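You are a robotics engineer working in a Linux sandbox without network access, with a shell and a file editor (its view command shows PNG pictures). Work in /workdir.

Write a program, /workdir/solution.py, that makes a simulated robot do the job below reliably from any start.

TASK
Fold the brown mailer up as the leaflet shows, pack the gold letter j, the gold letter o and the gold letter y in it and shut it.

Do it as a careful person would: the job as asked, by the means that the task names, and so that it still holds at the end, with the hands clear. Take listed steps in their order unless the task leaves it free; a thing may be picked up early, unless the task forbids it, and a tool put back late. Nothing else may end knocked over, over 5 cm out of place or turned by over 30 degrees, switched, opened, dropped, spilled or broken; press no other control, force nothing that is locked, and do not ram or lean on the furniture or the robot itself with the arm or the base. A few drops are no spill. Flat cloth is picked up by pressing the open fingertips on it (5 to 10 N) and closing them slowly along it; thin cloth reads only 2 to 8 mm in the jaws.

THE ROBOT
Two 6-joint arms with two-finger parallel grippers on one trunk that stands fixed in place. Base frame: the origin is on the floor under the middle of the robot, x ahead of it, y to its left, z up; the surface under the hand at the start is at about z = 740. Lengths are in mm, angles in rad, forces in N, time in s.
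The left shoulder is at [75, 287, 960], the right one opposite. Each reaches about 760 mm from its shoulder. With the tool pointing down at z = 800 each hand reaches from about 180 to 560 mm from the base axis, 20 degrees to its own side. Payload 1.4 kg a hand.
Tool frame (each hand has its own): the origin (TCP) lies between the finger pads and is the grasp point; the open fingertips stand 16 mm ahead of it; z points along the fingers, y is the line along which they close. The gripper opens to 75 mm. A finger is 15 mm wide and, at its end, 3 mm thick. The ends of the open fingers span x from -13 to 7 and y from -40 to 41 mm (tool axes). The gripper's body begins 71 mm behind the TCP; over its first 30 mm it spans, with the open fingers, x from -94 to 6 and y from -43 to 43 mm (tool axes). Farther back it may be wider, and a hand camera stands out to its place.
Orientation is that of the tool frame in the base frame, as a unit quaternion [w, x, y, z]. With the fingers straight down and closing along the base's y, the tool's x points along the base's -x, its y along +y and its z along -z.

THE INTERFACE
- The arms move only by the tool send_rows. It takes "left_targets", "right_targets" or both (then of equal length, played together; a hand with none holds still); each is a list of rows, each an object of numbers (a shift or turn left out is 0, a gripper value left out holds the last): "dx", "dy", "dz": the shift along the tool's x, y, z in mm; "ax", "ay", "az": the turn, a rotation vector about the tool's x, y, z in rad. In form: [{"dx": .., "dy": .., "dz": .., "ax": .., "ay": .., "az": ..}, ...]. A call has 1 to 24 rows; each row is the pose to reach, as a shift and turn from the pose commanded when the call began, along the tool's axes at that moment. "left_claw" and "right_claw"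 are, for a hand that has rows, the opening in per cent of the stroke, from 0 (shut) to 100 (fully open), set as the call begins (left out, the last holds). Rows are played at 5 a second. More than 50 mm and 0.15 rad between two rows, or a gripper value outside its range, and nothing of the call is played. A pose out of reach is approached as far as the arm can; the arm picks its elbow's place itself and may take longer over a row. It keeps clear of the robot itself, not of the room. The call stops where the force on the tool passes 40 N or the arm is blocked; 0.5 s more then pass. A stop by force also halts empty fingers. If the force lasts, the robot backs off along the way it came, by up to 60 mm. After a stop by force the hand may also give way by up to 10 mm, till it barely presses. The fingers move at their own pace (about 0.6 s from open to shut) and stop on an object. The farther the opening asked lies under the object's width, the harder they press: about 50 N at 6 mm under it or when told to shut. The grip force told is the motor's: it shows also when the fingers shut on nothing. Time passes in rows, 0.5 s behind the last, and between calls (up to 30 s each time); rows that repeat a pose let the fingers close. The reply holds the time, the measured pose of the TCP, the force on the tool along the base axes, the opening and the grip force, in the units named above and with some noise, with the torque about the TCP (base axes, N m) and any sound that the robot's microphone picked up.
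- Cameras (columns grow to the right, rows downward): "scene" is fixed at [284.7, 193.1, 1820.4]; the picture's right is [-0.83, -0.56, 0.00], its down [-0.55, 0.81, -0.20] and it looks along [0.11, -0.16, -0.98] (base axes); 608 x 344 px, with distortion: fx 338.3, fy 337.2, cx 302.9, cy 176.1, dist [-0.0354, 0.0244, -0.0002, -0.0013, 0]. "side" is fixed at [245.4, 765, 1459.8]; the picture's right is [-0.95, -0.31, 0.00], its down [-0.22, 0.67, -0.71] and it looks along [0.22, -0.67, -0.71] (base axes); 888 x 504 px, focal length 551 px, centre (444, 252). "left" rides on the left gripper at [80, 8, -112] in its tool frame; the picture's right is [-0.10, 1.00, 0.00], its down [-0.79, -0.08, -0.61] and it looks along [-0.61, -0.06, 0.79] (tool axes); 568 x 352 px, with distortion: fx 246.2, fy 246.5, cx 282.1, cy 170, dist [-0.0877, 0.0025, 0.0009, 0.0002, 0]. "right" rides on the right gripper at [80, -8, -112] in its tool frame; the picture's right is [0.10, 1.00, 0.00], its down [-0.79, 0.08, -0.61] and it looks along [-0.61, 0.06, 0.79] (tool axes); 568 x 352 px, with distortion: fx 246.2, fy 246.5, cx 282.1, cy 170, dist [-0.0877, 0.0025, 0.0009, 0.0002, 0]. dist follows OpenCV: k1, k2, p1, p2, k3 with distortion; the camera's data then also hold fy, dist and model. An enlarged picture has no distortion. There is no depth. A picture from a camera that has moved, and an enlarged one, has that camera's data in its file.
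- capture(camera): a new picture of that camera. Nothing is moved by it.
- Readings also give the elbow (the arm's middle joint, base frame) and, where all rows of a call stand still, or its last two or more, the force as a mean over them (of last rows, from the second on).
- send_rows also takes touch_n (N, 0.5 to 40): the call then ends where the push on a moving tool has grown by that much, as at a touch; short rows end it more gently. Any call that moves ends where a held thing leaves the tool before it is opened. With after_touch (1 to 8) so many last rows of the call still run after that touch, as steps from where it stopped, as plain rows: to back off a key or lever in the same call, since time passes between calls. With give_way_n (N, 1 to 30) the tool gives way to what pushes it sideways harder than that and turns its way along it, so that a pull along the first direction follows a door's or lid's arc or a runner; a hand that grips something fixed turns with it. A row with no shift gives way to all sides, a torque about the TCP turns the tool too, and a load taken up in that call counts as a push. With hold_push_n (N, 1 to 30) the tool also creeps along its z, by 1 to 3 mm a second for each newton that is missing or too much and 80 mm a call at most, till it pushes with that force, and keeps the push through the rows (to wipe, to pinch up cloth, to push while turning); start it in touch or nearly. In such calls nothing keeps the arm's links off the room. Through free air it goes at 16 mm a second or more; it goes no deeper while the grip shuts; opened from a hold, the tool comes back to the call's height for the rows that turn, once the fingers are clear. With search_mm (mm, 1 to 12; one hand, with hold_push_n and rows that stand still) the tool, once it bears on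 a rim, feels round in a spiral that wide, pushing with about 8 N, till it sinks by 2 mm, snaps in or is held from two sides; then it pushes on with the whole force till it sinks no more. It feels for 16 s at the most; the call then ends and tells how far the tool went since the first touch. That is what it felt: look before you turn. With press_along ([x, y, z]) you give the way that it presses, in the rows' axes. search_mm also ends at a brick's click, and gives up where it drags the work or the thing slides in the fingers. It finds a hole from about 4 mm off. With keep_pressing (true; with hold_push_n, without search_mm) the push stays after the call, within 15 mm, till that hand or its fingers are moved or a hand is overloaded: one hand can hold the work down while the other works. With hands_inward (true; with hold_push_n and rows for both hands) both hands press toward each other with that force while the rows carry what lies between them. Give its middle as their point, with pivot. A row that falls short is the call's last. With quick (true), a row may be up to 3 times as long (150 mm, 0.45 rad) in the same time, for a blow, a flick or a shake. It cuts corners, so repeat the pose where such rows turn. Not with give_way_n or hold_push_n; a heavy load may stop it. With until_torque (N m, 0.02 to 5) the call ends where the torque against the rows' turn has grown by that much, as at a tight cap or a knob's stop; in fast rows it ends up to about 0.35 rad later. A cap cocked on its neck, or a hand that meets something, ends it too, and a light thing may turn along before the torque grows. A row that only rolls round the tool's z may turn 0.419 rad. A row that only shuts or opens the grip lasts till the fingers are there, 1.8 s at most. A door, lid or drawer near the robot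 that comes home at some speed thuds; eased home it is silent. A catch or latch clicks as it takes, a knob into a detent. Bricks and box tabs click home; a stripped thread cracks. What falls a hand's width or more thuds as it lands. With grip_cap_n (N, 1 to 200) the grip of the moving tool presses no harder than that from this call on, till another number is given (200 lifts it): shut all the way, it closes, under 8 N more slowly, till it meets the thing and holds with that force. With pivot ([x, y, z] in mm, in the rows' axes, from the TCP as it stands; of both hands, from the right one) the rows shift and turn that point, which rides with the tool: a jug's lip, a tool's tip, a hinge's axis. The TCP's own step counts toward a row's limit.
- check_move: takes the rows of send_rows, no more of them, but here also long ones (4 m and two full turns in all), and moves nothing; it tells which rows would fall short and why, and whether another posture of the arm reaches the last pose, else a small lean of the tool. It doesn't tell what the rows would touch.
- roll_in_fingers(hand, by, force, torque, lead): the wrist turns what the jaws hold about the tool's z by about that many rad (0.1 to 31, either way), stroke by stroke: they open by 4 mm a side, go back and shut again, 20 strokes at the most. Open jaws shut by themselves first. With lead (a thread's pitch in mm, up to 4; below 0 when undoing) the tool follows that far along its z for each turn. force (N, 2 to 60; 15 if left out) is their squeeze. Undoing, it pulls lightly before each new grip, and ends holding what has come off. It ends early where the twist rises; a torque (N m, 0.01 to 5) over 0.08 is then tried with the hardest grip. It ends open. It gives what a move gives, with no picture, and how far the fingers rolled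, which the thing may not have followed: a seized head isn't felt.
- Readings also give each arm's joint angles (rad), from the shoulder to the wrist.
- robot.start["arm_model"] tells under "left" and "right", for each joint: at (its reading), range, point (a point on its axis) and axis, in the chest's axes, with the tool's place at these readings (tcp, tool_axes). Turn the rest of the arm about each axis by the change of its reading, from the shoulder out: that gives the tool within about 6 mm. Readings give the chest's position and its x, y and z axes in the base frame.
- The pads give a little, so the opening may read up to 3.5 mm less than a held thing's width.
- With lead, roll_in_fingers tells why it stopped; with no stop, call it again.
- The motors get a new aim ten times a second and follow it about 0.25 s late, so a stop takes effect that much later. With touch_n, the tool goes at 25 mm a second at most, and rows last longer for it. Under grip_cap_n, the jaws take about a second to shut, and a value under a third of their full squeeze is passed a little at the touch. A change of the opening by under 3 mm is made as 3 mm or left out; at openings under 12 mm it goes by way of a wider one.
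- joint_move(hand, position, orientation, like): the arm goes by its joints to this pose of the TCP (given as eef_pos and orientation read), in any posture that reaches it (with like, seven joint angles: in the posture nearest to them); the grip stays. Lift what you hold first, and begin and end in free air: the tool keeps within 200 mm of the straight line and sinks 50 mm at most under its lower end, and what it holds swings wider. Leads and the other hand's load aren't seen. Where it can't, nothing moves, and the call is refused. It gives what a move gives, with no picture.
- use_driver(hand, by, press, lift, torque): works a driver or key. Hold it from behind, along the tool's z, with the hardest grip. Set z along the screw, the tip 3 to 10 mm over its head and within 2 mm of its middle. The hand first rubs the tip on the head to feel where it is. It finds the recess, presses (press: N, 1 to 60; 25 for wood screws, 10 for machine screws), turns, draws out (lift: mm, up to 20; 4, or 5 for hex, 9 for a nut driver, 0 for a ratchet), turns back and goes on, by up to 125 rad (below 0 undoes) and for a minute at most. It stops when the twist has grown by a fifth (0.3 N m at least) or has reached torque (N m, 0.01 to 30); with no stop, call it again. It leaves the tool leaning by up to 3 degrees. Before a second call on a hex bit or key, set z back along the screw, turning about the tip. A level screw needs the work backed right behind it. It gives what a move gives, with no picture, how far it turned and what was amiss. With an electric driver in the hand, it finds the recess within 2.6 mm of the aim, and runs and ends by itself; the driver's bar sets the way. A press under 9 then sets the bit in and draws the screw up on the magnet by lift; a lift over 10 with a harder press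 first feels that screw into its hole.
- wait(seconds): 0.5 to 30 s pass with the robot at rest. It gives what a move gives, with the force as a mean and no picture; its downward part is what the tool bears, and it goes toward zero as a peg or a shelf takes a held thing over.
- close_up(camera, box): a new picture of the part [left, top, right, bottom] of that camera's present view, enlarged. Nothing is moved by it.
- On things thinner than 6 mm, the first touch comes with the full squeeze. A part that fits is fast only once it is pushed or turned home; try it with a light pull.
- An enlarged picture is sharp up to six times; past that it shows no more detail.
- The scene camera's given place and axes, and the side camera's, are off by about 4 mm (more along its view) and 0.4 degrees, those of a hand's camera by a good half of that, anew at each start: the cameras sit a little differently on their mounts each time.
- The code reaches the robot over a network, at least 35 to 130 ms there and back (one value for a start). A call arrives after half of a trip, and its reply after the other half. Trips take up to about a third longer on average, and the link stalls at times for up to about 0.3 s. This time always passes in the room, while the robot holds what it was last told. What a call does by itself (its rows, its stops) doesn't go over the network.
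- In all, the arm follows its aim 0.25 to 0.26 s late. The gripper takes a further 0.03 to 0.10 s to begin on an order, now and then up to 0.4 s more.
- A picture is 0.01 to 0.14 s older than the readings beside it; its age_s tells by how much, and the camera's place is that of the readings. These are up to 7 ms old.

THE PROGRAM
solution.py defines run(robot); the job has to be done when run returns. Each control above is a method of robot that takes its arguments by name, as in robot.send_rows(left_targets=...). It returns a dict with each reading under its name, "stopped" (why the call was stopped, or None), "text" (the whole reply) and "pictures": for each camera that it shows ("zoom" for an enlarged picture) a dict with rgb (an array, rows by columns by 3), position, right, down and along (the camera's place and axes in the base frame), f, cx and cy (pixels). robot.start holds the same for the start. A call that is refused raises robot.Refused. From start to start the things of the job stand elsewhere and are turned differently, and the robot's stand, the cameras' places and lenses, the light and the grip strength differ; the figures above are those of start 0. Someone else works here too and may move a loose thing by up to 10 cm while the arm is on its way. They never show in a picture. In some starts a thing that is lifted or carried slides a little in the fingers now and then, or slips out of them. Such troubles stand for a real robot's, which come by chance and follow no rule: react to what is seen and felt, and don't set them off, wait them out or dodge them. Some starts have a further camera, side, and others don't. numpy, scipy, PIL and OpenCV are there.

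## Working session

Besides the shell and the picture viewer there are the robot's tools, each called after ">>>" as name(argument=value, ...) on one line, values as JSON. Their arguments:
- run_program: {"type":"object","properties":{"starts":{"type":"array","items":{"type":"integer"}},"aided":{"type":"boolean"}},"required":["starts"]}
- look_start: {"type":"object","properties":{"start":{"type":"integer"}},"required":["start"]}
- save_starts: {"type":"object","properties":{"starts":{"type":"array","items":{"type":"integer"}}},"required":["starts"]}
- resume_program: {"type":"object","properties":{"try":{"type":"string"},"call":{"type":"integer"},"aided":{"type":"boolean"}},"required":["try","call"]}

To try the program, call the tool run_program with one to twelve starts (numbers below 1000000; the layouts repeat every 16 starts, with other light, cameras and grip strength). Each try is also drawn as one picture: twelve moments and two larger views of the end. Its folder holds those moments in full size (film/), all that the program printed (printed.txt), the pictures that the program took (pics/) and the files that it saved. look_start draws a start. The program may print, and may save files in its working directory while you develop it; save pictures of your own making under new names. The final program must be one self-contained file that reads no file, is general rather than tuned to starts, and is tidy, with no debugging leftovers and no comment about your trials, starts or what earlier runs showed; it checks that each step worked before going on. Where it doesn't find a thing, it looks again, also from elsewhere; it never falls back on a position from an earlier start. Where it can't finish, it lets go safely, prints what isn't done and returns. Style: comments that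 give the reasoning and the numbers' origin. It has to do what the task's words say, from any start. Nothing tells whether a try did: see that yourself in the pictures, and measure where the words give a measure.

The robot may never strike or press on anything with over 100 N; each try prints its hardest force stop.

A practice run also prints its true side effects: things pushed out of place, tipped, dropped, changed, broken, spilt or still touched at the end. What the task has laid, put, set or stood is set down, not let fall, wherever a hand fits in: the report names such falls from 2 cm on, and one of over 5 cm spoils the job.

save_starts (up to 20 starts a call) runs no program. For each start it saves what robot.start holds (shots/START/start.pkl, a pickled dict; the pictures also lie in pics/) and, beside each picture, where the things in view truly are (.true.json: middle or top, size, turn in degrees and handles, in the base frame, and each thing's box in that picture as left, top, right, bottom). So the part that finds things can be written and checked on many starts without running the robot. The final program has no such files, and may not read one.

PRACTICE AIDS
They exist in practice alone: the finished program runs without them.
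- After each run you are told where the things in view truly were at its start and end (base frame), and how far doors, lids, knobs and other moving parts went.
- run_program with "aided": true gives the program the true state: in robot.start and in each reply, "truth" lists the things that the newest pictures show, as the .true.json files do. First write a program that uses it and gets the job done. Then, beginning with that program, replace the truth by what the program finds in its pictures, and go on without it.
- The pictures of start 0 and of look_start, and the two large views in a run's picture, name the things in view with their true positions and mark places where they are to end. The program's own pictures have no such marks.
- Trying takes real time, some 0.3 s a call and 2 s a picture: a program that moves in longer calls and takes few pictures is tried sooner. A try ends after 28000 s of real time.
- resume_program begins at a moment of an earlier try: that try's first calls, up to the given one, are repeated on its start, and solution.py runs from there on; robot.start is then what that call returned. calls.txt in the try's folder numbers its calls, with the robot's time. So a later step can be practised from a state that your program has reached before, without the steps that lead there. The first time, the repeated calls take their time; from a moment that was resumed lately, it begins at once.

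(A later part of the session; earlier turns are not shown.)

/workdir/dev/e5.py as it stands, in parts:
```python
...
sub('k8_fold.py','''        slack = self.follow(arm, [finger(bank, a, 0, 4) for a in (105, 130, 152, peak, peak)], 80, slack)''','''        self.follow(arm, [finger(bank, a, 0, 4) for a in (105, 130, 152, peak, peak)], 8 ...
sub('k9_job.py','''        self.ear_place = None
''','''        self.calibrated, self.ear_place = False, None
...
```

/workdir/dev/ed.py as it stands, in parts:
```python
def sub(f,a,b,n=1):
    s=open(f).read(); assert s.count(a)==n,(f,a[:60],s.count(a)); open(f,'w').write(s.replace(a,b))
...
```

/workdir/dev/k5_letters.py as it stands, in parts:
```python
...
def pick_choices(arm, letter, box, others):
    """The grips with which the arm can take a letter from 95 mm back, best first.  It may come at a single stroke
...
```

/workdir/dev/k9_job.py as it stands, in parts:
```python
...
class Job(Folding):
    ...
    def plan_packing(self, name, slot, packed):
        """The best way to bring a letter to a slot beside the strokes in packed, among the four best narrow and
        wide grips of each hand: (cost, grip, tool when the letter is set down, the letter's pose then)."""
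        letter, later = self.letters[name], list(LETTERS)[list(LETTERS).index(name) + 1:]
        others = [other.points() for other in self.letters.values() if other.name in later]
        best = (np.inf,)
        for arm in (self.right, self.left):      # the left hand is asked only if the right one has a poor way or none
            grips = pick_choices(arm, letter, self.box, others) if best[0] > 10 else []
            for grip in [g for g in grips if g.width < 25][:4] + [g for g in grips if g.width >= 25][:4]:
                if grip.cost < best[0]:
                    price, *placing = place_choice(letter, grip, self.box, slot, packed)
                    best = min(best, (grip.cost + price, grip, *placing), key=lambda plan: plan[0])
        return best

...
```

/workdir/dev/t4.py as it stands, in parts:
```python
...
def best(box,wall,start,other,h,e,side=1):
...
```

>>> resume_program(try="061_start206", call=325, aided=true)

```text
start 206: the program ran to its end; ended at 604 s after 1 calls; force stops 0; side effects: joy box left roll is still touched; joy box left inner is still touched; joy box right front ear is still touched; joy box right back ear is still touched; picture: runs/068_start206/film.png
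truly, at the start (base frame, mm): brown mailer middle [394.0, 278.0, 741.0], turned -77.0 degrees; gold letter j middle [557.0, -138.0, 757.0], turned 165.0 degrees; brown mailer inside top [398.0, 278.0, 743.0], turned -77.0 degrees; gold letter o middle [580.0, -53.0, 757.0], turned 165.0 degrees; gold letter y middle [602.0, 32.0, 757.0], turned 165.0 degrees; brown mailer front wall middle [297.0, 256.0, 741.0], turned to 0.0 degrees (shut 90.0, open 0.0); brown mailer right front ear middle [325.0, 136.0, 741.0], turned to -0.0 degrees (shut 90.0, open 0.0); brown mailer right outer wall middle [424.0, 145.0, 741.0], turned to 0.0 degrees (shut 90.0, open 0.0); brown mailer left front ear middle [271.0, 376.0, 741.0], turned to -0.0 degrees (shut 90.0, open 0.0); brown mailer right wall top middle [433.0, 105.0, 741.0], turned to 0.0 degrees (shut 90.0, open 0.0); brown mailer back wall middle [490.0, 299.0, 741.0], turned to -0.0 degrees (shut 90.0, open 0.0); brown mailer left outer wall middle [364.0, 410.0, 741.0], turned to 0.0 degrees (shut 90.0, open 0.0); brown mailer right back ear middle [516.0, 179.0, 741.0], turned to 0.0 degrees (shut 90.0, open 0.0); brown mailer right inner wall middle [441.0, 66.0, 741.0], turned to 0.0 degrees (shut 90.0, open 0.0); brown mailer left wall top middle [355.0, 450.0, 741.0], turned to 0.0 degrees (shut 90.0, open 0.0); brown mailer left back ear middle [462.0, 419.0, 741.0], turned to 0.0 degrees (shut 90.0, open 0.0)
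truly, at the end (base frame, mm): brown mailer middle [399.0, 184.0, 741.0], turned -65.0 degrees; gold letter j middle [557.0, -138.0, 757.0], turned 165.0 degrees; brown mailer inside top [403.0, 186.0, 743.0], turned -65.0 degrees; gold letter o middle [580.0, -53.0, 757.0], turned 165.0 degrees; gold letter y middle [602.0, 32.0, 757.0], turned 165.0 degrees; brown mailer left wall top middle [358.0, 272.0, 820.0], turned to 13.4 degrees (shut 90.0, open 0.0); brown mailer left inner wall middle [366.0, 253.0, 854.0], turned to 18.6 degrees (shut 90.0, open 0.0); brown mailer right front ear middle [404.0, 91.0, 778.0], turned to 107.5 degrees (shut 90.0, open 0.0); brown mailer right back ear middle [471.0, 114.0, 779.0], turned to 92.8 degrees (shut 90.0, open 0.0); brown mailer left front ear middle [328.0, 254.0, 778.0], turned to 93.1 degrees (shut 90.0, open 0.0); brown mailer left outer wall middle [357.0, 273.0, 779.0], turned to 90.5 degrees (shut 90.0, open 0.0); brown mailer left back ear middle [391.0, 283.0, 779.0], turned to 93.7 degrees (shut 90.0, open 0.0); brown mailer right lid wing middle [508.0, 108.0, 876.0], turned to 0.3 degrees (shut 90.0, open 0.0); brown mailer right outer wall middle [456.0, 63.0, 753.0], turned to 17.9 degrees (shut 90.0, open 0.0); brown mailer left lid wing middle [410.0, 316.0, 876.0], turned to 0.1 degrees (shut 90.0, open 0.0); brown mailer front wall middle [343.0, 157.0, 779.0], turned to 89.0 degrees (shut 90.0, open 0.0)
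truly, parts that move: brown mailer front wall turns from 90 (shut) to 0 (open) degrees: 0 at the start, 0 to 89 on the way, 89 at the end; brown mailer right front ear turns from 90 (shut) to 0 (open) degrees: -0 at the start, -0 to 107.5 on the way, 107.5 at the end; brown mailer right outer wall turns from 90 (shut) to 0 (open) degrees: 0 at the start, 0 to 17.9 on the way, 17.9 at the end; brown mailer left front ear turns from 90 (shut) to 0 (open) degrees: -0 at the start, -0 to 93.1 on the way, 93.1 at the end; brown mailer right wall top turns from 90 (shut) to 0 (open) degrees: 0 at the start, 0 to 0 on the way, 0 at the end; brown mailer back wall turns from 90 (shut) to 0 (open) degrees: -0 at the start, -0 to -0 on the way, -0 at the end; brown mailer left outer wall turns from 90 (shut) to 0 (open) degrees: 0 at the start, 0 to 90.5 on the way, 90.5 at the end; brown mailer right back ear turns from 90 (shut) to 0 (open) degrees: 0 at the start, 0 to 92.8 on the way, 92.8 at the end
box [399, 184, 741] 25.0 0; left wall top 13; left inner wall 19; right front ear 108; right back ear 93; left front ear 93; left outer wall 90; left back ear 94; right outer wall 18; front wall 89; 
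left [325.4, 286.0, 834.9] [0.156, -0.208, 0.958, -0.12] [-8.2, 8.0, 11.5] 43.9
right [425.1, 124.4, 829.1] [-0.275, 0.55, 0.764, 0.194] [1.4, -1.3, 13.6] 62.5
```

```bash
cd /workdir/runs; python3 - <<'EOF'
import glob,re
for f in sorted(glob.glob('05[678]_start*/log.txt')+glob.glob('060_start*/log.txt')):
    L=open(f).read().split('\n'); cur=None; out=[]
    for l in L:
        m=re.match(r'\d+ up ([lr]) (\[[^\]]*\]) F (\[[^\]]*\]).*?(t\d+).*?[LR]o=(\d+)',l)
        if m: cur=[m[1],re.sub(r'[ .]+',' ',m[2]),'Fv',m[3][1:-1].split()[1],'o'+m[5]]; out.append(cur)
        m=re.match(r'\d+  r ([\d.]+) phi (-?\d+)',l)
        if m and cur is not None: cur.append('%d/%s'%(float(m[1]),m[2]))
    for c in out:
        if len(c)!=12 or float(c[5].split('/')[0])<24 or f.startswith('060'): print(f[:12],' '.join(c))
EOF
```

```text
056_start130 r [ -23 -112 61 ] Fv -2. o79 20/-6 28/23 30/50 31/77 33/114 30/131
056_start132 l [-23 109 62 ] Fv 1. o88 23/-4 28/20 34/48 33/73 33/106 35/135 37/139
056_start132 r [ -28 -117 58 ] Fv -2. o76 13/-33 13/-13 28/5 32/36 35/66 33/99 32/133 34/145
056_start134 r [ -25 -112 59 ] Fv -1. o79 19/-9 23/13 29/40 31/65 35/98 33/130 34/135
056_start136 r [ -26 -117 59 ] Fv -1. o77 13/-32 13/-11 26/4 31/33 31/61 31/90 30/127 30/134
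056_start137 l [-21 105 74 ] Fv 12. o90 23/-2 31/26 30/53 32/80 33/111 35/133
056_start137 r [ -27 -117 56 ] Fv -2. o76 13/-28 15/-7 26/3 32/34 32/63 32/95 31/131 30/135
056_start138 r [ -23 -113 60 ] Fv -2. o80 20/-11 26/12 31/40 31/68 33/100 32/131 32/136
056_start140 r [ -24 -116 61 ] Fv -3. o78 15/-28 15/-10 25/4 34/36 34/67 32/98 32/137 33/142
056_start142 r [ -21 -113 70 ] Fv -1. o81 13/-23 14/-4 24/6 31/37 32/66 32/99 28/128 29/136
056_start143 r [ -23 -115 60 ] Fv -3. o80 12/-28 13/-7 23/7 32/36 33/64 32/96 31/132 31/137
056_start143 r [-26 -85 65 ] Fv 4. o90 38/43 49/84 44/88 45/91 46/94 47/95 47/95 47/95 47/95 47/95 47/95 47/95 47/95 47/95 47/96 47/96
056_start143 r [-25 -85 70 ] Fv 4. o90 42/36 49/75 44/78 46/84 46/88 47/88 46/88 47/88 47/88 46/88 47/88 47/88 47/88 47/88 47/88 47/88
056_start143 r [-20 -96 80 ] Fv 1. o90 23/2 42/40 31/88 28/154 29/159
057_start144 r [ -26 -116 57 ] Fv -2. o77 8/-49 8/-17 24/10 33/38 32/64 32/94 30/130 29/135
057_start145 r [ -24 -114 60 ] Fv -2. o78 13/-29 14/-8 26/6 32/34 32/62 34/92 34/126 34/138
057_start146 l [-22 107 63 ] Fv 1. o90 24/-2 28/26 30/53 30/79 31/110 31/131
057_start146 r [ -23 -112 61 ] Fv -3. o79 19/-10 21/6 34/37 36/65 34/92 30/125 33/145
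057_start147 r [ -23 -116 61 ] Fv -3. o78 14/-33 14/-14 21/3 32/31 33/60 33/92 31/133 31/135
057_start149 l [-23 107 64 ] Fv 1. o88 25/0 30/28 29/56 31/83 32/112 34/133
057_start149 r [ -25 -114 63 ] Fv -2. o80 14/-22 14/-8 27/5 33/34 33/61 31/94 31/127 31/134
057_start152 l [-24 108 63 ] Fv 2. o88 24/-2 28/21 31/49 33/77 34/109 34/134
057_start152 r [ -16 -104 79 ] Fv -1. o87 21/-6 30/27 33/54 33/78 34/117 34/137
057_start153 l [-23 108 62 ] Fv 3. o87 25/-2 31/26 31/52 32/78 32/109 34/135
057_start153 r [ -25 -115 56 ] Fv -2. o76 14/-27 14/-9 25/5 33/37 34/66 33/101 30/131 33/143
057_start156 r [ -23 -115 62 ] Fv -3. o77 15/-24 16/-6 24/6 31/38 33/65 31/99 30/129 31/134
057_start157 l [-23 107 63 ] Fv 2. o87 24/1 31/30 33/60 33/86 32/118 36/139
057_start157 r [ -27 -116 56 ] Fv -2. o77 14/-20 15/-2 23/4 31/36 33/66 33/100 30/129 34/144
057_start159 r [ -26 -113 59 ] Fv -2. o79 21/-8 29/21 35/48 35/73 35/116 33/140
058_start149 l [-24 108 63 ] Fv 2. o88 23/-2 28/24 21/48 24/73 30/97 33/121 35/132
058_start149 r [ -23 -114 60 ] Fv -2. o77 20/-9 24/18 27/39 28/60 33/93 33/123 33/135
058_start151 l [-22 107 64 ] Fv 2. o88 24/-1 31/28 29/54 31/79 32/108 34/131
058_start151 r [ -19 -113 62 ] Fv -2. o74 17/-11 21/2 33/32 34/56 34/78 35/115 34/138
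058_start152 r [ -17 -103 79 ] Fv -2. o86 21/-5 32/30 34/56 35/80 34/115 34/143
058_start155 r [ -18 -101 80 ] Fv -0. o87 21/-7 28/25 32/50 32/73 35/114 31/131
058_start156 r [ -23 -114 59 ] Fv -1. o79 20/-13 24/7 32/35 33/63 33/96 33/129 32/134
058_start157 l [-23 108 62 ] Fv 2. o87 25/-1 30/27 33/55 33/82 32/112 35/136
058_start157 r [ -22 -112 61 ] Fv -1. o79 20/-6 28/22 33/50 34/76 34/113 33/139
058_start159 r [ -22 -114 59 ] Fv -2. o80 18/-10 21/4 34/31 35/59 34/86 32/123 32/136
058_start160 l [-21 107 63 ] Fv 1. o86 25/-1 32/28 32/55 33/80 33/111 33/134
058_start160 r [ -23 -113 60 ] Fv -3. o79 21/-9 29/21 33/48 33/75 34/112 32/139
058_start164 r [ -21 -112 62 ] Fv -3. o78 19/-12 22/2 32/32 34/59 33/87 32/124 31/135
058_start166 l [-25 109 62 ] Fv 2. o86 24/-2 29/27 30/54 32/78 33/108 35/131
058_start166 r [ -23 -113 60 ] Fv -2. o79 19/-11 22/8 32/37 33/64 32/95 32/128 32/132
058_start170 l [-23 108 63 ] Fv 2. o87 24/-2 29/26 31/53 31/78 33/108 34/131
058_start170 r [ -19 -107 74 ] Fv -2. o85 19/-11 21/7 32/35 33/62 33/95 33/125 31/133
058_start174 r [ -15 -151 58 ] Fv -7. o40
058_start174 r [ -18 -103 80 ] Fv -2. o88 21/-10 26/21 31/45 31/70 36/107 32/132
060_start149 l [-23 108 63 ] Fv 1. o87 24/-5 28/21 27/45 31/72 32/100 34/127 37/136
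060_start149 r [ -23 -113 61 ] Fv -2. o77 19/-11 22/2 31/31 33/59 32/88 32/122 32/133
060_start159 l [-23 108 63 ] Fv 0. o87 24/-3 29/22 32/49 33/75 34/104 34/132 36/138
060_start159 r [ -24 -113 59 ] Fv -2. o80 20/-10 26/18 35/47 36/72 34/108 31/142
060_start160 l [-23 107 63 ] Fv 2. o85 24/-1 30/29 30/53 31/79 33/107 35/130 37/136
060_start160 r [ -23 -113 60 ] Fv -1. o80 19/-8 23/14 33/41 34/68 33/100 33/132 34/140
060_start161 l [-23 107 63 ] Fv 2. o87 23/-2 28/21 19/43 20/63 34/85 35/112 37/130
060_start161 r [ -22 -113 60 ] Fv -2. o75 19/-12 21/2 34/31 35/57 35/84 33/122 32/134
060_start162 l [-22 108 65 ] Fv 0. o86 25/-3 31/23 30/47 30/73 34/102 35/130 37/138
060_start162 r [ -22 -113 61 ] Fv -2. o80 19/-11 23/8 34/39 35/65 34/93 32/129 33/142
060_start163 l [-21 107 61 ] Fv 3. o88 23/-0 27/26 25/51 28/76 31/106 33/128 36/136
060_start163 r [ -16 -103 79 ] Fv -2. o87 20/-8 28/18 33/46 34/72 33/106 32/135 33/136
060_start167 l [-22 110 63 ] Fv 1. o86 24/-6 29/20 31/45 33/71 35/102 35/132 38/138
060_start167 r [ -22 -112 61 ] Fv -2. o82 20/-10 25/14 30/39 34/67 33/98 33/130 33/134
060_start168 l [-21 106 63 ] Fv 2. o90 23/-1 27/22 22/48 24/72 29/98 32/121 34/134
060_start168 r [ -21 -112 61 ] Fv -2. o80 19/-12 23/4 30/31 32/59 32/86 32/122 31/131
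060_start169 l [-23 108 63 ] Fv 2. o87 24/-2 30/26 29/51 32/78 33/106 35/129 37/137
060_start169 r [ -23 -113 61 ] Fv -1. o78 20/-8 25/19 29/46 31/69 33/103 31/126 32/134
060_start171 l [-19 105 79 ] Fv 11. o90 24/-0 29/27 30/53 30/79 33/107 33/133
060_start171 r [ -23 -113 60 ] Fv -2. o77 20/-8 25/19 30/45 31/70 33/101 32/127 34/133
060_start172 l [-22 108 64 ] Fv 3. o88 24/-6 26/14 20/25 18/45 21/61 35/83 38/109 39/128
060_start172 r [ -23 -112 60 ] Fv -3. o77 20/-9 24/16 32/43 34/70 34/100 32/129 32/132
060_start173 l [-23 107 62 ] Fv 2. o87 24/0 29/28 32/55 33/82 34/112 35/135
060_start173 r [ -22 -112 61 ] Fv -2. o80 20/-12 21/11 32/35 34/63 33/96 33/128 33/136
```

```bash
cd /workdir/runs && for s in 060_start172 060_start161 060_start168 060_start173; do echo $s; awk '/ up l /{p=1} /kept roll1/{print; p=0} p' $s/log.txt | cut -c1-130; done
```

```text
060_start172
195 flap up l [  1.  63. 126.] F [-1.  0.  1.] w 0.0 box[412. 208.   3.] t0 Li=31 Lt=7 Lo=92
208 flap up r [  -1. -145.  125.] F [-3. -2. -0.] w 0.0 box[412. 208.   3.] t0 Ri=35 Rt=9 Ro=51
213 survey [412. 208.   3.] Lo=46/42 Ro=22/nan
213 == kept crease_flaps t=421 box[412. 208.   3.] t0 Li=20 Lfe=90 Lo=42
228 wall 0+51 lean 7 l [-80.  96.  54.] F [-2.  1.  4.] w 2.4 box[394. 190.  21.] t0 Lfe=91 F=50
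229   seen 51 l [-81.  95.  54.] F [-2.  1.  4.] w 2.4 
238 wall 20+50 lean 15 l [-58.  96.  50.] F [-2.  2.  4.] w 2.4 box[392. 192.  20.] t0 Lfe=91 F=71
239   seen 71 l [-58.  95.  50.] F [-2.  2.  4.] w 2.4 
248 wall 32+47 lean 16 l [-46.  96.  47.] F [-1.  0.  4.] w 2.4 box[391. 193.  20.] t0 Lfe=91 F=80
249   seen 80 l [-46.  95.  47.] F [-1.  0.  4.] w 2.4 
258 wall 38+48 lean 20 l [-40.  95.  43.] F [-1.  0.  4.] w 2.4 box[390. 193.  19.] t0 Lfe=91 F=86
259   seen 111 l [-40.  95.  43.] F [-1.  0.  4.] w 2.4 
263 front held r [ -9. -69.  73.] F [-3. -1. 10.] w 62.0 box[390. 193.  19.] t0 Rfe=90 F=86
266 front up 11 r [ -2. -69.  72.] F [-3. -2. 10.] w 62.0 box[390. 193.  19.] t0 Rfe=89 F=92
272 wall 0+66 lean -14 l [67. 95. 57.] F [-1.  1.  9.] w 2.4 box[390. 193.  19.] t0 Lbe=90 B=65
273   seen 64 l [68. 95. 57.] F [-1.  1.  9.] w 2.4 
282 wall 23+65 lean -9 l [46. 95. 50.] F [-4.  0.  8.] w 2.4 box[390. 193.  19.] t0 Lbe=90 B=88
283   seen 88 l [45. 96. 50.] F [-4.  0.  8.] w 2.4 
286 both held 11 r [ -4. -68.  66.] F [ 1. -0. 14.] w 61.6 box[390. 193.  19.] t0 Rfe=87 Rbe=86 B=88
289 helper off l [ 42. 247. 161.] F [-2. -1.  1.] w 30.4 box[390. 193.  19.] t0 F=88 B=88 Lid=-0
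290   seen 104 88 l [ 42. 247. 161.] F [-2. -1.  1.] w 30.4 
293 up l [-22. 108.  64.] F [-1.  3. -1.] w 6.4 box[390. 193.  19.] t0 Lt=-1 Lo=88 Li=19
294  r 24.4 phi -6 l [-24. 122.  92.] F [-0.  1. -0.] w 44.4 Lt=-0 Li=19 Lo=86
295  r 26.5 phi 14 l [-24. 114.  93.] F [-0.  4.  1.] w 44.0 Lt=5 Li=20 Lo=90
296  r 20.4 phi 25 l [-24. 112.  87.] F [-1.  6.  1.] w 44.0 Lt=13 Li=27 Lo=90
297  r 18.4 phi 45 l [-26. 108.  82.] F [-1.  8.  2.] w 44.0 Lt=14 Li=28 Lo=90
298  r 21.6 phi 61 l [-26. 102.  80.] F [-1.  7.  5.] w 44.0 Lt=38 Li=31 Lo=90
299  r 35.7 phi 83 l [-23.  85.  73.] F [-0.  3.  3.] w 44.4 Lt=64 Li=34 Lo=90
300  r 38.7 phi 109 l [-21.  84.  57.] F [0. 0. 3.] w 44.8 Lt=90 Lo=90 Li=36
301  r 39.3 phi 128 l [-19.  90.  46.] F [-0. -0.  4.] w 44.8 Lt=99 Lo=90 Li=48
301 == kept roll1 t=569 box[392. 185.  20.] t0 Lfe=90 Lt=99 Lo=90 Li=48 Rfe=95 Rbe=91 Lbe=90 Ro=19 F=88 B=88
060_start161
208 flap up l [  1.  62. 126.] F [-1. -1. -0.] w 0.0 box[409. 285.   1.] t0 Li=31 Lt=7 Lo=93
221 flap up r [   1. -146.  124.] F [-4. -4.  0.] w 0.0 box[409. 285.   1.] t0 Ri=35 Rt=10 Ro=51
226 survey [409. 283.   1.] Lo=47/43 Ro=24/nan
226 == kept crease_flaps t=448 box[409. 285.   1.] t0 Li=20 Lfe=90 Lo=43 Lbe=89 Rfe=89
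241 wall 0+51 lean 7 l [-81.  96.  53.] F [-2. -0.  4.] w 2.2 box[390. 197.  21.] t0 Lfe=91 F=50
242   seen 50 l [-83.  95.  53.] F [-2. -0.  4.] w 2.2 
251 wall 20+50 lean 15 l [-59.  96.  50.] F [-1. -0.  5.] w 2.2 box[390. 197.  21.] t0 Lfe=91 F=71
252   seen 71 l [-59.  96.  50.] F [-1. -0.  5.] w 2.2 
261 wall 32+47 lean 16 l [-48.  96.  48.] F [-2.  1.  4.] w 2.2 box[389. 197.  21.] t0 Lfe=91 F=79
262   seen 80 l [-48.  96.  48.] F [-2.  1.  4.] w 2.2 
271 wall 38+48 lean 20 l [-42.  96.  43.] F [-1.  1.  3.] w 2.2 box[389. 197.  21.] t0 Lfe=91 F=86
272   seen 87 l [-42.  96.  43.] F [-1.  1.  3.] w 2.2 
276 front held r [ -7. -69.  75.] F [-3. -1. 11.] w 62.2 box[389. 197.  21.] t0 Rfe=90 F=86
279 front up 9 r [ -0. -69.  74.] F [-3. -1. 11.] w 62.2 box[389. 197.  21.] t0 Rfe=88 F=92
282  look moved [-0.1 -1.   0.1] err [-0.7 -2.2 -0.2] share 0.99 179
285 wall 0+69 lean -17 l [63. 96. 53.] F [3. 1. 3.] w 2.2 box[387. 198.  21.] t0 Lbe=90 B=69
286   seen 68 l [66. 94. 53.] F [3. 1. 3.] w 2.2 
292  look moved [-0.6 -0.6  0.7] err [ 0.1 -2.3  0. ] share 0.98 186
295 wall 25+63 lean -7 l [45. 94. 48.] F [1. 0. 4.] w 2.2 box[387. 198.  22.] t0 Lbe=91 B=89
296  look moved [-0.1 -0.3 -0.4] err [-0.9 -2.2 -0.4] share 0.99 139
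296   seen 89 l [44. 95. 48.] F [1. 0. 4.] w 2.2 
299 both held 9 r [ -1. -67.  67.] F [-0.  0. 14.] w 61.8 box[387. 198.  22.] t0 Rbe=84 Rfe=85 B=89
302 helper off l [ 41. 245. 158.] F [-2. -0. -1.] w 30.0 box[387. 198.  22.] t0 B=89 F=89 Lid=-0
303  look moved [-3.1  2.6 -0.9] err [-4.1  0.4 -1.3] share 0.96 158
303   seen 100 89 l [ 40. 243. 158.] F [-2. -0. -1.] w 30.0 
305  look moved [-0.2 -1.   0. ] err [-4.3 -0.6 -1.3] share 0.97 166
306 up l [-23. 107.  63.] F [ 3.  2. -1.] w 5.9 box[387. 198.  22.] t0 Lt=-0 Lo=87 Li=19
307  r 23.6 phi -2 l [-25. 121.  91.] F [-2.  1.  0.] w 44.0 Lt=-0 Li=19 Lo=86
308  r 28.0 phi 21 l [-24. 110.  93.] F [-0.  4.  2.] w 44.0 Lt=6 Li=22 Lo=90
309  r 19.9 phi 43 l [-28. 107.  83.] F [-3.  6.  3.] w 43.7 Lt=13 Li=29 Lo=90
310  r 20.8 phi 63 l [-28. 102.  79.] F [-2.  8.  7.] w 43.7 Lt=38 Lo=90 Li=33
311  r 34.3 phi 85 l [-24.  86.  71.] F [-0.  2.  4.] w 44.0 Lt=67 Lo=90 Li=32
312  r 35.7 phi 112 l [-22.  88.  56.] F [-0. -1.  4.] w 44.0 Lt=96 Lo=88 Li=35
313  r 37.9 phi 130 l [-20.  92.  46.] F [ 1. -1.  4.] w 44.4 Lt=98 Lo=89 Li=52
313 == kept roll1 t=592 box[387. 191.  23.] t0 Lt=98 Lfe=90 Lo=89 Li=52 Rbe=87 Rfe=92 Lbe=90 Ro=20 B=89 F=89
060_start168
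199 flap up l [  1.  63. 126.] F [1. 2. 0.] w 0.0 box[399. 250.  -0.] t0 Li=31 Lt=7 Lo=94
212 flap up r [  -0. -146.  122.] F [-2. -2.  1.] w 0.0 box[399. 250.  -0.] t0 Ri=38 Rt=10 Ro=49
217 survey [399. 250.   0.] Lo=45/43 Ro=21/nan
217 == kept crease_flaps t=435 box[399. 250.  -0.] t0 Li=20 Lfe=89 Lo=43 Lbe=89
226  look moved [ 1.1  3.7 -0.2] err [0.1 0.4 0. ] share 0.97 245
232 wall 0+45 lean 1 l [-87.  96.  49.] F [-2. -1.  3.] w 2.2 box[409. 195.  22.] t0 Lfe=91 F=44
233   seen 45 l [-88.  96.  49.] F [-2. -1.  3.] w 2.2 
242 wall 17+48 lean 10 l [-65.  96.  50.] F [-2.  1.  5.] w 2.2 box[409. 194.  22.] t0 Lfe=90 F=64
243   seen 65 l [-65.  97.  50.] F [-2.  1.  5.] w 2.2 
252 wall 29+48 lean 16 l [-51.  96.  47.] F [-2. -0.  4.] w 2.2 box[409. 194.  22.] t0 Lfe=90 F=77
253   seen 77 l [-51.  97.  47.] F [-2. -0.  4.] w 2.2 
262 wall 36+46 lean 17 l [-46.  97.  44.] F [-1.  1.  4.] w 2.2 box[409. 194.  22.] t0 Lfe=90 F=83
263   seen 83 l [-46.  96.  44.] F [-1.  1.  4.] w 2.2 
272 wall 39+46 lean 18 l [-40.  96.  41.] F [-3.  0.  2.] w 2.2 box[409. 193.  21.] t0 Lfe=90 F=86
273   seen 91 l [-40.  97.  41.] F [-3.  0.  2.] w 2.2 
277 front held r [ -8. -70.  74.] F [-3. -1. 10.] w 62.3 box[409. 193.  21.] t0 Rfe=91 F=86
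280 front up 10 r [ -1. -69.  72.] F [-3. -2. 10.] w 62.3 box[409. 193.  21.] t0 Rfe=90 F=92
286 wall 0+72 lean -19 l [ 52. 103.  42.] F [2. 1. 1.] w 2.2 box[405. 196.  24.] t0 Lbe=89 B=69
287  look moved [-2.3  4.   2.7] err [ 0.9 -0.8 -0.1] share 0.99 191
287   seen 69 l [59. 97. 42.] F [2. 1. 1.] w 2.2 
296 wall 27+61 lean -6 l [41. 96. 46.] F [-1.  1.  5.] w 2.2 box[406. 196.  24.] t0 Lbe=90 B=86
297   seen 86 l [40. 96. 46.] F [-1.  1.  5.] w 2.2 
300 both held 9 r [ -3. -68.  68.] F [ 0. -1. 13.] w 62.2 box[406. 196.  24.] t0 Rbe=95 Rfe=88 B=86
303 helper off l [ 35. 253. 153.] F [ 3.  1. -0.] w 30.2 box[406. 196.  24.] t0 B=86 F=85 Lid=-0
304  look moved [-3.1  0.9 -0.7] err [-3.   0.6 -0.6] share 0.96 223
304   seen 92 85 l [ 36. 253. 153.] F [ 3.  1. -0.] w 30.2 
306  look moved [-0.  0.  0.] err [-3.   0.6 -0.6] share 0.96 230
307 up l [-21. 106.  63.] F [-0.  2. -2.] w 6.4 box[406. 196.  24.] t0 Lt=-1 Lo=90 Li=19
308  r 23.8 phi -1 l [-24. 120.  91.] F [-0.  0. -1.] w 44.4 Lt=0 Li=18 Lo=87
309  r 27.3 phi 22 l [-23. 109.  92.] F [-0.  4.  1.] w 44.2 Lt=8 Li=26 Lo=90
310  r 22.9 phi 48 l [-26. 103.  84.] F [-1.  6.  2.] w 44.1 Lt=17 Li=36 Lo=91
311  r 24.3 phi 72 l [-25.  97.  76.] F [-2.  5.  5.] w 44.2 Lt=52 Lo=91 Li=36
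312  r 29.7 phi 98 l [-23.  91.  65.] F [-0.  0.  4.] w 44.5 Lt=82 Lo=90 Li=34
313  r 32.2 phi 121 l [-22.  93.  53.] F [-3.  0.  4.] w 44.7 Lt=97 Lo=90 Li=42
314  r 34.6 phi 134 l [-20.  96.  47.] F [ 0. -1.  4.] w 44.7 Lt=98 Lo=90 Li=53
314 == kept roll1 t=596 box[406. 190.  25.] t0 Lt=98 Lfe=90 Lo=90 Li=53 Rbe=99 Rfe=95 Lbe=90 Ro=17 B=87 F=86
060_start173
265 flap up l [  2.  61. 127.] F [1. 1. 1.] w 0.0 box[381. 207.  -0.] t0 Li=32 Lt=7 Lo=92
278 flap up r [   1. -145.  124.] F [-3. -3. -1.] w 0.0 box[381. 207.  -0.] t0 Ri=34 Rt=9 Ro=52
283 survey [381. 207.  -0.] Lo=40/42 Ro=22/nan
283 == kept crease_flaps t=531 box[381. 207.  -0.] t0 Li=20 Lfe=89 Lo=42 Lbe=89
298 wall 0+48 lean 4 l [-84.  96.  53.] F [-1.  1.  2.] w 2.2 box[405. 191.  22.] t0 Lfe=91 F=47
299   seen 48 l [-86.  94.  53.] F [-1.  1.  2.] w 2.2 
308 wall 18+48 lean 11 l [-61.  97.  52.] F [-2.  1.  5.] w 2.2 box[404. 194.  21.] t0 Lfe=91 F=66
309   seen 67 l [-61.  94.  52.] F [-2.  1.  5.] w 2.2 
318 wall 30+46 lean 15 l [-50.  95.  48.] F [ 1. -0.  2.] w 2.2 box[404. 194.  21.] t0 Lfe=90 F=76
319   seen 77 l [-50.  94.  48.] F [ 1. -0.  2.] w 2.2 
328 wall 36+46 lean 17 l [-44.  95.  46.] F [-2.  0.  4.] w 2.2 box[403. 194.  21.] t0 Lfe=90 F=83
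329   seen 83 l [-44.  95.  46.] F [-2.  0.  4.] w 2.2 
338 wall 39+46 lean 18 l [-40.  95.  45.] F [-2. -0.  6.] w 2.2 box[403. 194.  21.] t0 Lfe=90 F=86
339   seen 86 l [-40.  95.  45.] F [-2. -0.  6.] w 2.2 
343 front held r [-10. -69.  75.] F [-4. -1. 10.] w 62.6 box[403. 194.  21.] t0 Rfe=90 F=86
346 front up 8 r [ -2. -68.  74.] F [-2. -1. 10.] w 62.4 box[403. 195.  21.] t0 Rfe=89 F=92
352 wall 0+69 lean -17 l [63. 94. 54.] F [ 2. -1.  3.] w 2.2 box[402. 195.  21.] t0 Lbe=89 B=68
353   seen 68 l [65. 93. 54.] F [ 2. -1.  3.] w 2.2 
362 wall 25+63 lean -7 l [44. 92. 47.] F [-2. -0.  8.] w 2.2 box[402. 195.  22.] t0 Lbe=90 B=88
363   seen 88 l [45. 92. 47.] F [-2. -0.  8.] w 2.2 
366 both held 9 r [ -2. -68.  68.] F [-0. -0. 15.] w 62.4 box[402. 195.  22.] t0 Rfe=88 Rbe=91 B=88
369 helper off l [ 43. 243. 157.] F [ 0. -1. -0.] w 30.0 box[402. 195.  22.] t0 F=89 B=88 Lid=-0
370   seen 89 88 l [ 43. 244. 157.] F [ 0. -1. -0.] w 30.0 
373 up l [-23. 107.  62.] F [-2.  2. -0.] w 6.0 box[402. 194.  22.] t0 Lt=-1 Lo=87 Li=19
374  r 24.8 phi 0 l [-22. 120.  92.] F [ 0.  1. -0.] w 43.9 Lt=0 Li=19 Lo=87
375  r 29.3 phi 28 l [-22. 106.  93.] F [-1.  3.  0.] w 43.9 Lt=9 Li=30 Lo=90
376  r 32.8 phi 55 l [-24.  93.  87.] F [-0.  3.  3.] w 43.9 Lt=23 Li=43 Lo=90
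377  r 33.6 phi 82 l [-24.  87.  73.] F [-0.  1.  4.] w 44.2 Lt=54 Li=44 Lo=90
378  r 34.3 phi 112 l [-24.  89.  56.] F [-0. -0.  4.] w 44.2 Lt=86 Lo=89 Li=42
379  r 35.7 phi 135 l [-23.  96.  45.] F [-0. -1.  3.] w 44.4 Lt=98 Lo=89 Li=52
379 == kept roll1 t=680 box[402. 192.  22.] t0 Lfe=90 Lt=98 Lo=89 Li=52 Rfe=92 Rbe=93 Lbe=90 Ro=18 F=88 B=88
```

```bash
cd /workdir/dev && sed -n 60,203p k5_letters.py; cat t17.py; cat ed.py
```

```text
    matches = [search_letter(photo, Letter(name, line, pose(spot)), radius, 180)
               for photo, spot in views for name, line in shapes]
    found = {}
    for letter in sorted(matches, key=lambda letter: -letter.score):
        if letter.score > least and all(gap(letter.place, other.place, 0) > 20 for other in found.values()):
            found.setdefault(letter.name, letter)
    return found


# Grips and places are ranked by a cost.  One unit is a small drawback, such as 30 degrees more of lean or 4 mm
# less of room; four units are a way that is taken only for want of a better one.

def letter_grips(letter):
    """(cost, frame, width) of grips from outside; the jaws close along the frame's y.
    A grip is good if the pads, 20 mm long at that height, meet square faces, also when they are 4 mm off."""
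    grips = []
    for turn in range(0, 180, 15):
        along, across = (letter.line @ rz(turn * DEG)[:2, :2]).T

        def contacts(at):
            past_pad = np.maximum(np.abs(along - at) - 10, 0)
            bulge = np.where(past_pad < STROKE, np.sqrt(np.abs(STROKE ** 2 - past_pad ** 2)), -np.inf)
            low, high = np.argmin(across - bulge), np.argmax(across + bulge)
            return across[low] - bulge[low], across[high] + bulge[high], max(past_pad[[low, high]]) / STROKE

        found = []
        for at in np.arange(along.min() + 2, along.max() - 1, 2.0):
            low, high, slant = np.array([contacts(at + off) for off in (0, -4, 4)]).T
            if slant[0] < 0.3 and slant.max() < 0.6 and np.ptp(high - low) < 5:
                width = high[0] - low[0]
                frame = pose(matrix=rz(turn * DEG)) @ pose([at, (low[0] + high[0]) / 2, 0])
                found.append((2 * slant.mean() + abs(at) / 60 + max(width - 45, 0) / 25, frame, width))
        for narrow in (True, False):
            grips += sorted((g for g in found if (g[2] < 30) == narrow), key=lambda g: g[0])[:1]
    # Held across two strokes, a soft j or y gives way and turns in the fingers.
    narrowest = min(width for _, _, width in grips)
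    return [(cost + 4 * (width > 1.18 * narrowest), frame, width) for cost, frame, width in grips]


def wall_clearance(points):
    """Least distance of points (mailer's frame; last but one axis) to the open box.
    The slabs are its front, its sides, its back with lid and tuck, and the wings."""
    points = np.abs(points) * [0, 1, 0] + points * [1, 0, 1]
    slabs = (([-63, 0, 0], [-60, 100, 78]), ([-63, 90, 0], [63, 100, 78]), ([60, 0, 0], [63, 90, 266]),
             ([60, 0, 78], [63, WING_END, 192]))
    return np.min([np.linalg.norm(np.maximum(np.maximum(low - points, points - high), 0), axis=-1).min(-1)
                   for low, high in slabs], 0)


def gap_to(points, others):
    """Least level distance from points (last but one axis) to the strokes of other letters."""
    if not others:
        return np.full(points.shape[:-2], 50.0)
    distance = cKDTree(np.concatenate(others)[:, :2]).query(points[..., :2])[0]
    return distance.min(-1) - STROKE


def pad_at(frame, lean):
    """The tool's pose with the pads on a letter, 2 mm above half its height so that the tips clear the ground."""
    axes = attitude(0, lean)
    return frame @ pose([0, 0, LETTER_THICK / 2 + 2] - axes @ PAD, axes)


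def pick_choices(arm, letter, box, others):
    """The grips with which the arm can take a letter from 95 mm back, best first.  It may come at a single stroke
    15 degrees askew: the closing jaws turn that square.  Past a lean of 46 degrees the camera would touch the table."""
    choices = []
    for (cost, frame, width), flip in itertools.product(letter_grips(letter), (0, np.pi)):
        frame, points = frame @ pose(matrix=rz(flip)), hand_points(min(width + 22, 75))
        for lean in (5, 15, 25, 33, 40, 46):
            for skew in (0, 15, -15) if width < 18 else (0,):
                take = pad_at(frame @ pose(matrix=rz(skew * DEG)), lean)
                tool = letter.place @ take
                if inverse(arm.side, tool)[1] < 0:
                    continue
                room, placed = min(arm.margin(t) for t in (tool, backed_off(tool, 95))), apply(tool, points)
                free = min(gap_to(placed[placed[:, 2] < letter.place[2, 3] + LETTER_THICK + 3], others),
                           *(wall_clearance(apply(inv(box) @ backed_off(tool, d), points)) - 6 for d in (0, 50, 95)))
                if room > 0.02 and free > 2:
                    extra = abs(skew) / 20 + abs(lean - 25) / 30 + max(0.15 - room, 0) * 10 + max(8 - free, 0) / 4
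                    choices.append(Grip(cost + extra, arm, frame, width, lean, take))
                    break
    return sorted(choices, key=lambda grip: grip.cost)


def place_choice(letter, grip, box, slot, packed):
    """(cost, tool, the letter's pose) in the mailer's frame for setting a held letter down near v = slot.
    It should stay 15 mm off the walls, where wings and tuck come down, and 8 mm off the other letters; the middle
    one lies farther back than those, which makes room.  The hand should stay 14 mm off the card; as the fingers
    are thick at their roots, near a side wall they have to lean toward it."""
    _, arm, frame, width, lean, _ = grip
    spots = np.array([(u, v, CARD) for u in range(-36, 37, 6) for v in slot + np.arange(-32, 33, 4)])
    points = hand_points(width + 10)
    outline = np.concatenate([letter.points(pose(STROKE * rz(a)[:, 0])) for a in np.arange(6) * np.pi / 3])
    held = apply(inv(pad_at(frame, lean)), outline)
    best = (np.inf, None, None)
    for heading in range(-105, 106, 15):
        lying = pose(matrix=rz(heading * DEG)) @ inv(frame)
        strokes = letter.points(lying) + spots[:, None]
        inside = np.min([strokes[..., 0] + 60, 66 - strokes[..., 0], 90 - np.abs(strokes[..., 1])], 0).min(1) - STROKE
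        cost = (np.maximum(15 - inside, 0) / 2 + np.maximum(8 - gap_to(strokes, packed) + STROKE, 0) / 3
                + (((lying[:2, 3] + spots[:, :2] - [-10 if slot else 26, slot]) / [20, 7]) ** 2).sum(1))
        good = np.argsort(cost)[:50]
        for tilt, bank in itertools.product((0, -8, 8, -16, 16), (0, 9, 17, 25) if slot else (0, -9, 9)):
            axes = attitude(heading, lean + tilt, bank * np.sign(slot + 1))
            tool = pose(-axes @ PAD, axes)
            lowest = apply(tool, held)[:, 2].argmin()      # let go, the letter settles about this point
            tool[:2, 3] += (apply(lying, outline[lowest]) - apply(tool, held[lowest]))[:2]
            tool[2, 3] -= apply(tool, np.r_[held, points[:12]])[:, 2].min()
            slanted = (tilt ** 2 + bank ** 2) / 20 ** 2
            if cost[good[0]] + slanted > best[0] or inverse(arm.side, box @ shifted(tool, [0, slot, 0]))[1] < -0.2:
                continue
            hand = apply(tool, points) + spots[good, None]
            low = hand[:, hand[0, :, 2] < CARD + LETTER_THICK + 3]
            total = (cost[good] + slanted + np.maximum(14 - wall_clearance(hand), 0) ** 2 / 16
                     + np.maximum(6 - gap_to(low, packed), 0) / 2)
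            for k in np.argsort(total)[:8]:
                if total[k] >= best[0]:
                    break
                there = shifted(tool, spots[good[k]])
                room = min(inverse(arm.side, box @ up(there, z))[1] for z in (0, 100))
                price = total[k] + max(0.2 - room, 0) * 12
                if room > 0.08 and price < best[0]:
                    best = (price, there, shifted(lying, spots[good[k]]))
    return best


def way_clear(letter):
    """The shift that brings a packed letter 7 mm clear of where the tuck (u = -47) and the wings (v = 80) sweep."""
    u, v, _ = letter.points().T
    return np.array([max(STROKE - 40 - u.min(), 0), max(STROKE - 73 - v.min(), 0) - max(STROKE - 73 + v.max(), 0), 0])


def stroke_choices(arm, letter, box, packed, opening):
    """(room, tool) in the mailer's frame for grips on a single stroke of a packed letter.
    The soft letters may be brushed, so they count as 8 mm farther off than the card."""
    line, points = letter.points(), hand_points(opening)
    for (a, b), flip, lean, bank in itertools.product(zip(line, line[2:]), (0, 180), (10, 20, 30), (0, -12, 12)):
        axes = attitude(np.degrees(np.arctan2(*(b - a)[1::-1])) + flip, lean, bank)
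        tool = pose((a + b) / 2 + [0, 0, LETTER_THICK / 2 + 4] - axes @ PAD, axes)
        hand = apply(tool, points)
        if all(inverse(arm.side, box @ up(tool, z))[1] > 0.12 for z in (0, 100)):
            yield min(gap_to(hand[hand[:, 2] < CARD + 12], packed) + 8, wall_clearance(hand)) - abs(bank) / 30, tool

from xlib import *
import lay
st=pickle.load(open('/workdir/shots/10/start.pkl','rb'))
class R: start=st
for s in map(int,sys.argv[1:]):
    W=Job(R); W.box=PACKING_PLACE; L=[]
    W.note=lambda t,*a,**k: L.append(t)
    W.letters={n:Letter(n,LETTERS[n],p) for n,p in tletters(lay.things(s).values()).items()}
    t=time.time(); slots=W.share_slots(list(LETTERS)); out=[]; packed=[]
    for n,slot in zip(LETTERS,slots):
        c,(_,arm,frame,w,lean,take),down,lying=W.plan_packing(n,slot,packed)
        h=apply(down,hand_points(w+10)); P=W.letters[n].points(lying)
        out.append('%s %s %.1f w%d at%s wall%.0f fing%.0f gap%.0f clr%s'%(n,arm.hand[0]+str(lean)+'/%d'%round(heading_of(inv(frame)@take@inv(pad_at(np.eye(4),lean)))),c,w,xyh(lying).astype(int),wall_clearance(h),gap_to(h[h[:,2]<22],packed),gap_to(P,packed)-STROKE,way_clear(Letter(n,LETTERS[n],lying))[:2].round().astype(int)))
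        packed.append(P)
    print(s,'%.0fs'%(time.time()-t),round(heading_of(W.letters['j'].place)),' | '.join(out))
    print('     ',' '.join(x[6:].replace(' ','') for x in L))
def sub(f,a,b,n=1):
    s=open(f).read(); assert s.count(a)==n,(f,a[:60],s.count(a)); open(f,'w').write(s.replace(a,b))
def block(f,start,end,new):
    s=open(f).read(); i=s.index(start); j=s.index(end,i); open(f,'w').write(s[:i]+new+s[j:])
```

```bash
cd /workdir/dev && cat mk.sh; cat dry.py | head -60; python3 - <<'EOF'
from ed import *
sub('k9_job.py','''        for arm in (self.right, self.left):      # the left hand is asked only if the right one has a poor way or none
            grips = pick_choices(arm, letter, self.box, others) if best[0] > 10 else []
''','''        for arm in (self.right, self.left):      # the left hand has to reach across the box, so it is the last resort
            grips = pick_choices(arm, letter, self.box, others) if best[0] == np.inf else []
''')
EOF
(python3 t17.py 0 1 2 3 4 5 6 7 > /tmp/a.txt &  python3 t17.py 8 9 10 11 12 13 14 15 > /tmp/b.txt; wait); cat /tmp/a.txt /tmp/b.txt | grep -v "^  " | cut -c1-260
```

```text
#!/bin/bash
# mk.sh xN.py [pkl]: build a dev solution (keeps DEV notes) and dry-run it
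cd /workdir/dev; cat $(ls k[0-9]_*.py) xlib.py $1 | grep -v '^from [kx][0-9l].*# DEV$' > ../solution.py
python3 dry.py ${START:-10} ${2:-$(grep -o "/workdir/runs/[^']*pkl" $1 | head -1)}
"""Dry run of solution.py on a perfect kinematic robot: reach margins, hand-hand and hand-card clearance."""
import sys,pickle,runpy,os,traceback,builtins
sys.path.insert(0,'/workdir/dev')
from k4_arm import *
def hand_sdf(P,w):
    x,y,z=P.T; a=np.abs(y)-w/2
    th=np.maximum(3+(16-z)*.152,6.5+(-7-z)*.44)
    fin=np.max([-a,(a-th)*.92,z-16,x-7,((-6-x)*71+(z-16)*88)/113,-68-z,-94-x],0)
    box=lambda c,h: np.linalg.norm(np.maximum(np.abs(P-c)-h,0),axis=1)+np.minimum((np.abs(P-c)-h).max(1),0)
    mot=np.maximum(np.hypot(x+44,y)-32,np.abs(z+150)-70)
    return fin,np.min([box([-44,0,-76],[50,45,8]),mot,box([86,0,-120],[16,22,15]),box([30,0,-122],[50,12,7])],0)
def hand_pts(w):
    p=[]
    for s in(1,-1):
        for z in np.arange(16,-69,-7.):
            th=max(3+(16-z)*.152,6.5+(-7-z)*.44)
            for x in np.linspace(max(-6-(16-z)*88/71,-94),7,6): p+=[[x,s*w/2,z],[x,s*(w/2+th),z]]
    p+=[[x,y,z] for x in np.linspace(-94,6,6) for y in(-45,0,45) for z in(-68,-84)]
    p+=[[-44+32*np.cos(a),32*np.sin(a),z] for a in np.arange(8)*.785 for z in np.arange(-90,-230,-20)]
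    p+=[[x,y,z] for x in(20,45,70,102) for y in(-20,20) for z in(-105,-135)]
    return np.array(p)
def samples(c):
    c=np.array(c,np.float32); g=np.array([(u,v) for u in np.arange(c[:,0].min(),c[:,0].max(),4) for v in np.arange(c[:,1].min(),c[:,1].max(),4) if cv2.pointPolygonTest(c,(float(u),float(v)),False)>=0])
    e=np.concatenate([np.linspace(a,b,int(np.linalg.norm(b-a)/3)+2) for a,b in zip(c,np.roll(c,-1,0))])
    g=np.r_[g,e]; return np.c_[g,np.full(len(g),1.5)]
SAMP={n:samples(p[3]) for n,p in PANELS.items()}
class Refused(Exception): pass
WORST={}
class Fake:
    Refused=Refused; dry=True; work=None
    def __init__(s,start,reads):
        s.start=start; s.T=reads; s.n=0; s.w={'left':75,'right':75}
    def rep(s):
        s.n+=1
        r=dict(stopped=None,text='',truth=[],pictures={c:p for c,p in s.start['pictures'].items()},time_s=s.n); r['pictures']['zoom']=r['pictures']['scene']
        st=[f.name for f in traceback.extract_stack()]; fw=max([0]+[v for k,v in dict(straddle=60,hold_wall=9,pinch=2.4,raise_wall=2.4,hold_lid=2.4,pack=10).items() if k in st and 'travel' not in st or k=='pack' and k in st])
        if 'seat_tabs' in st: r['heard']='click'
        for h,T in s.T.items():
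            r.update({h+'_eef_pos':T[:3,3].tolist(),h+'_orientation':to_quaternion(T[:3,:3]),h+'_wrist_force':[0,0,0],h+'_ft_torque':[0,0,0],h+'_width':max(s.w[h],fw),h+'_grasp_force':0})
        return r
    def flag(s,kind,val,info=''):
        fr=tuple(f.lineno for f in traceback.extract_stack() if f.filename.endswith('solution.py') and f.name not in('move','play','go','g','travel','approach','run','<module>','attempt','park','reach'))
        nm=[f.name for f in traceback.extract_stack() if f.filename.endswith('solution.py') and f.name not in('move','play','go','g')][-1]
        k=(getattr(s.work,'stage',''),nm,fr[-1:],kind)
        if k not in WORST or val<WORST[k][0]: WORST[k]=(val,s.n,info)
    def chk(s,h,T):
        side=1 if h=='left' else -1; oh='left' if h=='right' else 'right'
        q,m=inverse(side,T); b=beam_clearance(side,T); o=s.T[oh]; w=np.array([[-46,0,z] for z in(-160,-178,-195)])
        d=np.linalg.norm(apply(T,w)[:,None]-apply(o,w)[None],axis=2).min()-135
        if m<.04: s.flag(h[0]+' joint',m*100,q.round(2))
        if b<5: s.flag(h[0]+' beam',b)
        if d<5: s.flag(h[0]+' wrists',d)
        W=s.work
        if W is None: return
        A,B=(W.left,W.right) if side>0 else (W.right,W.left)
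        Tt,Ot=true_tool(side,A.errors,T),true_tool(-side,B.errors,o)
        if np.linalg.norm(Tt[:3,3]-Ot[:3,3])<400:
            d=np.min(hand_sdf(apply(inv(Ot)@Tt,hand_pts(s.w[h])),s.w[oh]))
            if d<12: s.flag(h[0]+' hands',d)
        P=apply(Tt,hand_pts(s.w[h])); low=P[hand_pts(s.w[h])[:,2]<-30][:,2].min()-TABLE
0 26s -148 j r25/0 0.4 w15 at[-14 -45   0] wall14 fing50 gap42 clr[0 1] | o r25/0 1.9 w45 at[ -6  48 105] wall10 fing29 gap42 clr[0 0] | y r25/0 3.4 w15 at[ 25   4 -90] wall11 fing4 gap13 clr[0 0]
1 25s 97 j r46/15 3.3 w15 at[  7 -46  90] wall13 fing50 gap42 clr[0 0] | o r15/0 1.9 w45 at[-7 48 90] wall11 fing36 gap50 clr[0 0] | y r40/0 3.3 w15 at[17  0 90] wall13 fing6 gap3 clr[0 0]
2 31s -117 j r25/0 0.4 w15 at[-14 -45   0] wall14 fing50 gap42 clr[0 1] | o r25/0 1.9 w45 at[ -5  48 -90] wall10 fing29 gap42 clr[0 0] | y r25/0 3.4 w15 at[ 25   4 -90] wall11 fing4 gap13 clr[0 0]
3 30s -35 j r25/0 0.4 w15 at[-14 -45   0] wall14 fing50 gap42 clr[0 1] | o r25/0 1.9 w45 at[ -5  48 -90] wall10 fing29 gap42 clr[0 0] | y r33/0 3.3 w15 at[ 25   4 -90] wall12 fing3 gap13 clr[0 0]
4 24s 100 j r25/0 0.5 w15 at[  26    1 -180] wall14 fing50 gap42 clr[0 0] | o r25/0 2.9 w48 at[-17  48  60] wall10 fing9 gap9 clr[4 0] | y r46/0 3.0 w15 at[ -1 -52  90] wall11 fing6 gap17 clr[0 0]
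5 30s 91 j r5/0 2.9 w15 at[  26    1 -180] wall14 fing50 gap42 clr[0 0] | o r25/0 2.9 w48 at[-17  48  60] wall10 fing9 gap9 clr[4 0] | y r15/0 2.7 w15 at[-13 -52  90] wall11 fing7 gap17 clr[0 0]
6 28s 56 j r5/0 2.1 w15 at[  26    1 -180] wall14 fing50 gap42 clr[0 0] | o r25/0 2.9 w48 at[-17  48 120] wall10 fing9 gap14 clr[4 0] | y r15/0 2.7 w15 at[-13 -52  90] wall11 fing7 gap17 clr[0 0]
7 29s 41 j r25/0 0.6 w15 at[  26    1 -180] wall14 fing50 gap42 clr[0 0] | o r25/0 2.9 w48 at[-17  48  60] wall10 fing9 gap9 clr[4 0] | y r15/0 2.7 w15 at[-13 -52  90] wall11 fing7 gap17 clr[0 0]
8 28s 93 j r33/0 1.8 w15 at[-11 -50  90] wall13 fing50 gap42 clr[0 0] | o r40/0 2.9 w48 at[25  4 60] wall13 fing7 gap17 clr[0 0] | y r33/0 2.6 w15 at[-1 52 90] wall14 fing5 gap16 clr[ 0 -1]
9 30s -100 j r25/0 0.4 w15 at[-14 -45   0] wall14 fing50 gap42 clr[0 1] | o r25/0 1.9 w45 at[ -5  48 -90] wall10 fing29 gap42 clr[0 0] | y r15/0 4.2 w15 at[ 25   4 -90] wall11 fing4 gap13 clr[0 0]
10 31s -109 j r33/0 0.9 w15 at[-14 -45   0] wall14 fing50 gap42 clr[0 1] | o r25/0 1.9 w45 at[ -5  48 -90] wall10 fing29 gap42 clr[0 0] | y r33/0 3.3 w15 at[ 25   4 -90] wall12 fing3 gap13 clr[0 0]
11 31s -88 j r25/0 0.7 w15 at[-14 -45   0] wall14 fing50 gap42 clr[0 1] | o r25/0 1.9 w45 at[ -5  48 -90] wall10 fing29 gap42 clr[0 0] | y r33/0 3.3 w15 at[ 25   4 -90] wall12 fing3 gap13 clr[0 0]
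12 33s -92 j r25/0 0.4 w15 at[-14 -45   0] wall14 fing50 gap42 clr[0 1] | o r25/0 1.9 w45 at[ -5  48 -90] wall10 fing29 gap42 clr[0 0] | y r25/0 3.6 w15 at[ 25   4 -90] wall11 fing4 gap13 clr[0 0]
13 29s 72 j r25/0 0.5 w15 at[  26    1 -180] wall14 fing50 gap42 clr[0 0] | o r25/0 2.9 w48 at[-17  48  60] wall10 fing9 gap9 clr[4 0] | y r33/0 2.9 w15 at[ -1 -52  90] wall14 fing6 gap17 clr[0 0]
14 22s 165 j r25/0 0.5 w15 at[  26    1 -180] wall14 fing50 gap42 clr[0 0] | o r25/0 3.0 w48 at[-17  48 120] wall10 fing9 gap14 clr[4 0] | y r46/-15 4.0 w15 at[ -1 -52  90] wall11 fing6 gap17 clr[0 0]
15 30s -130 j r25/0 0.4 w15 at[-14 -45   0] wall14 fing50 gap42 clr[0 1] | o r25/0 1.9 w45 at[ -5  48 -90] wall10 fing29 gap42 clr[0 0] | y r25/0 3.4 w15 at[ 25   4 -90] wall11 fing4 gap13 clr[0 0]
```

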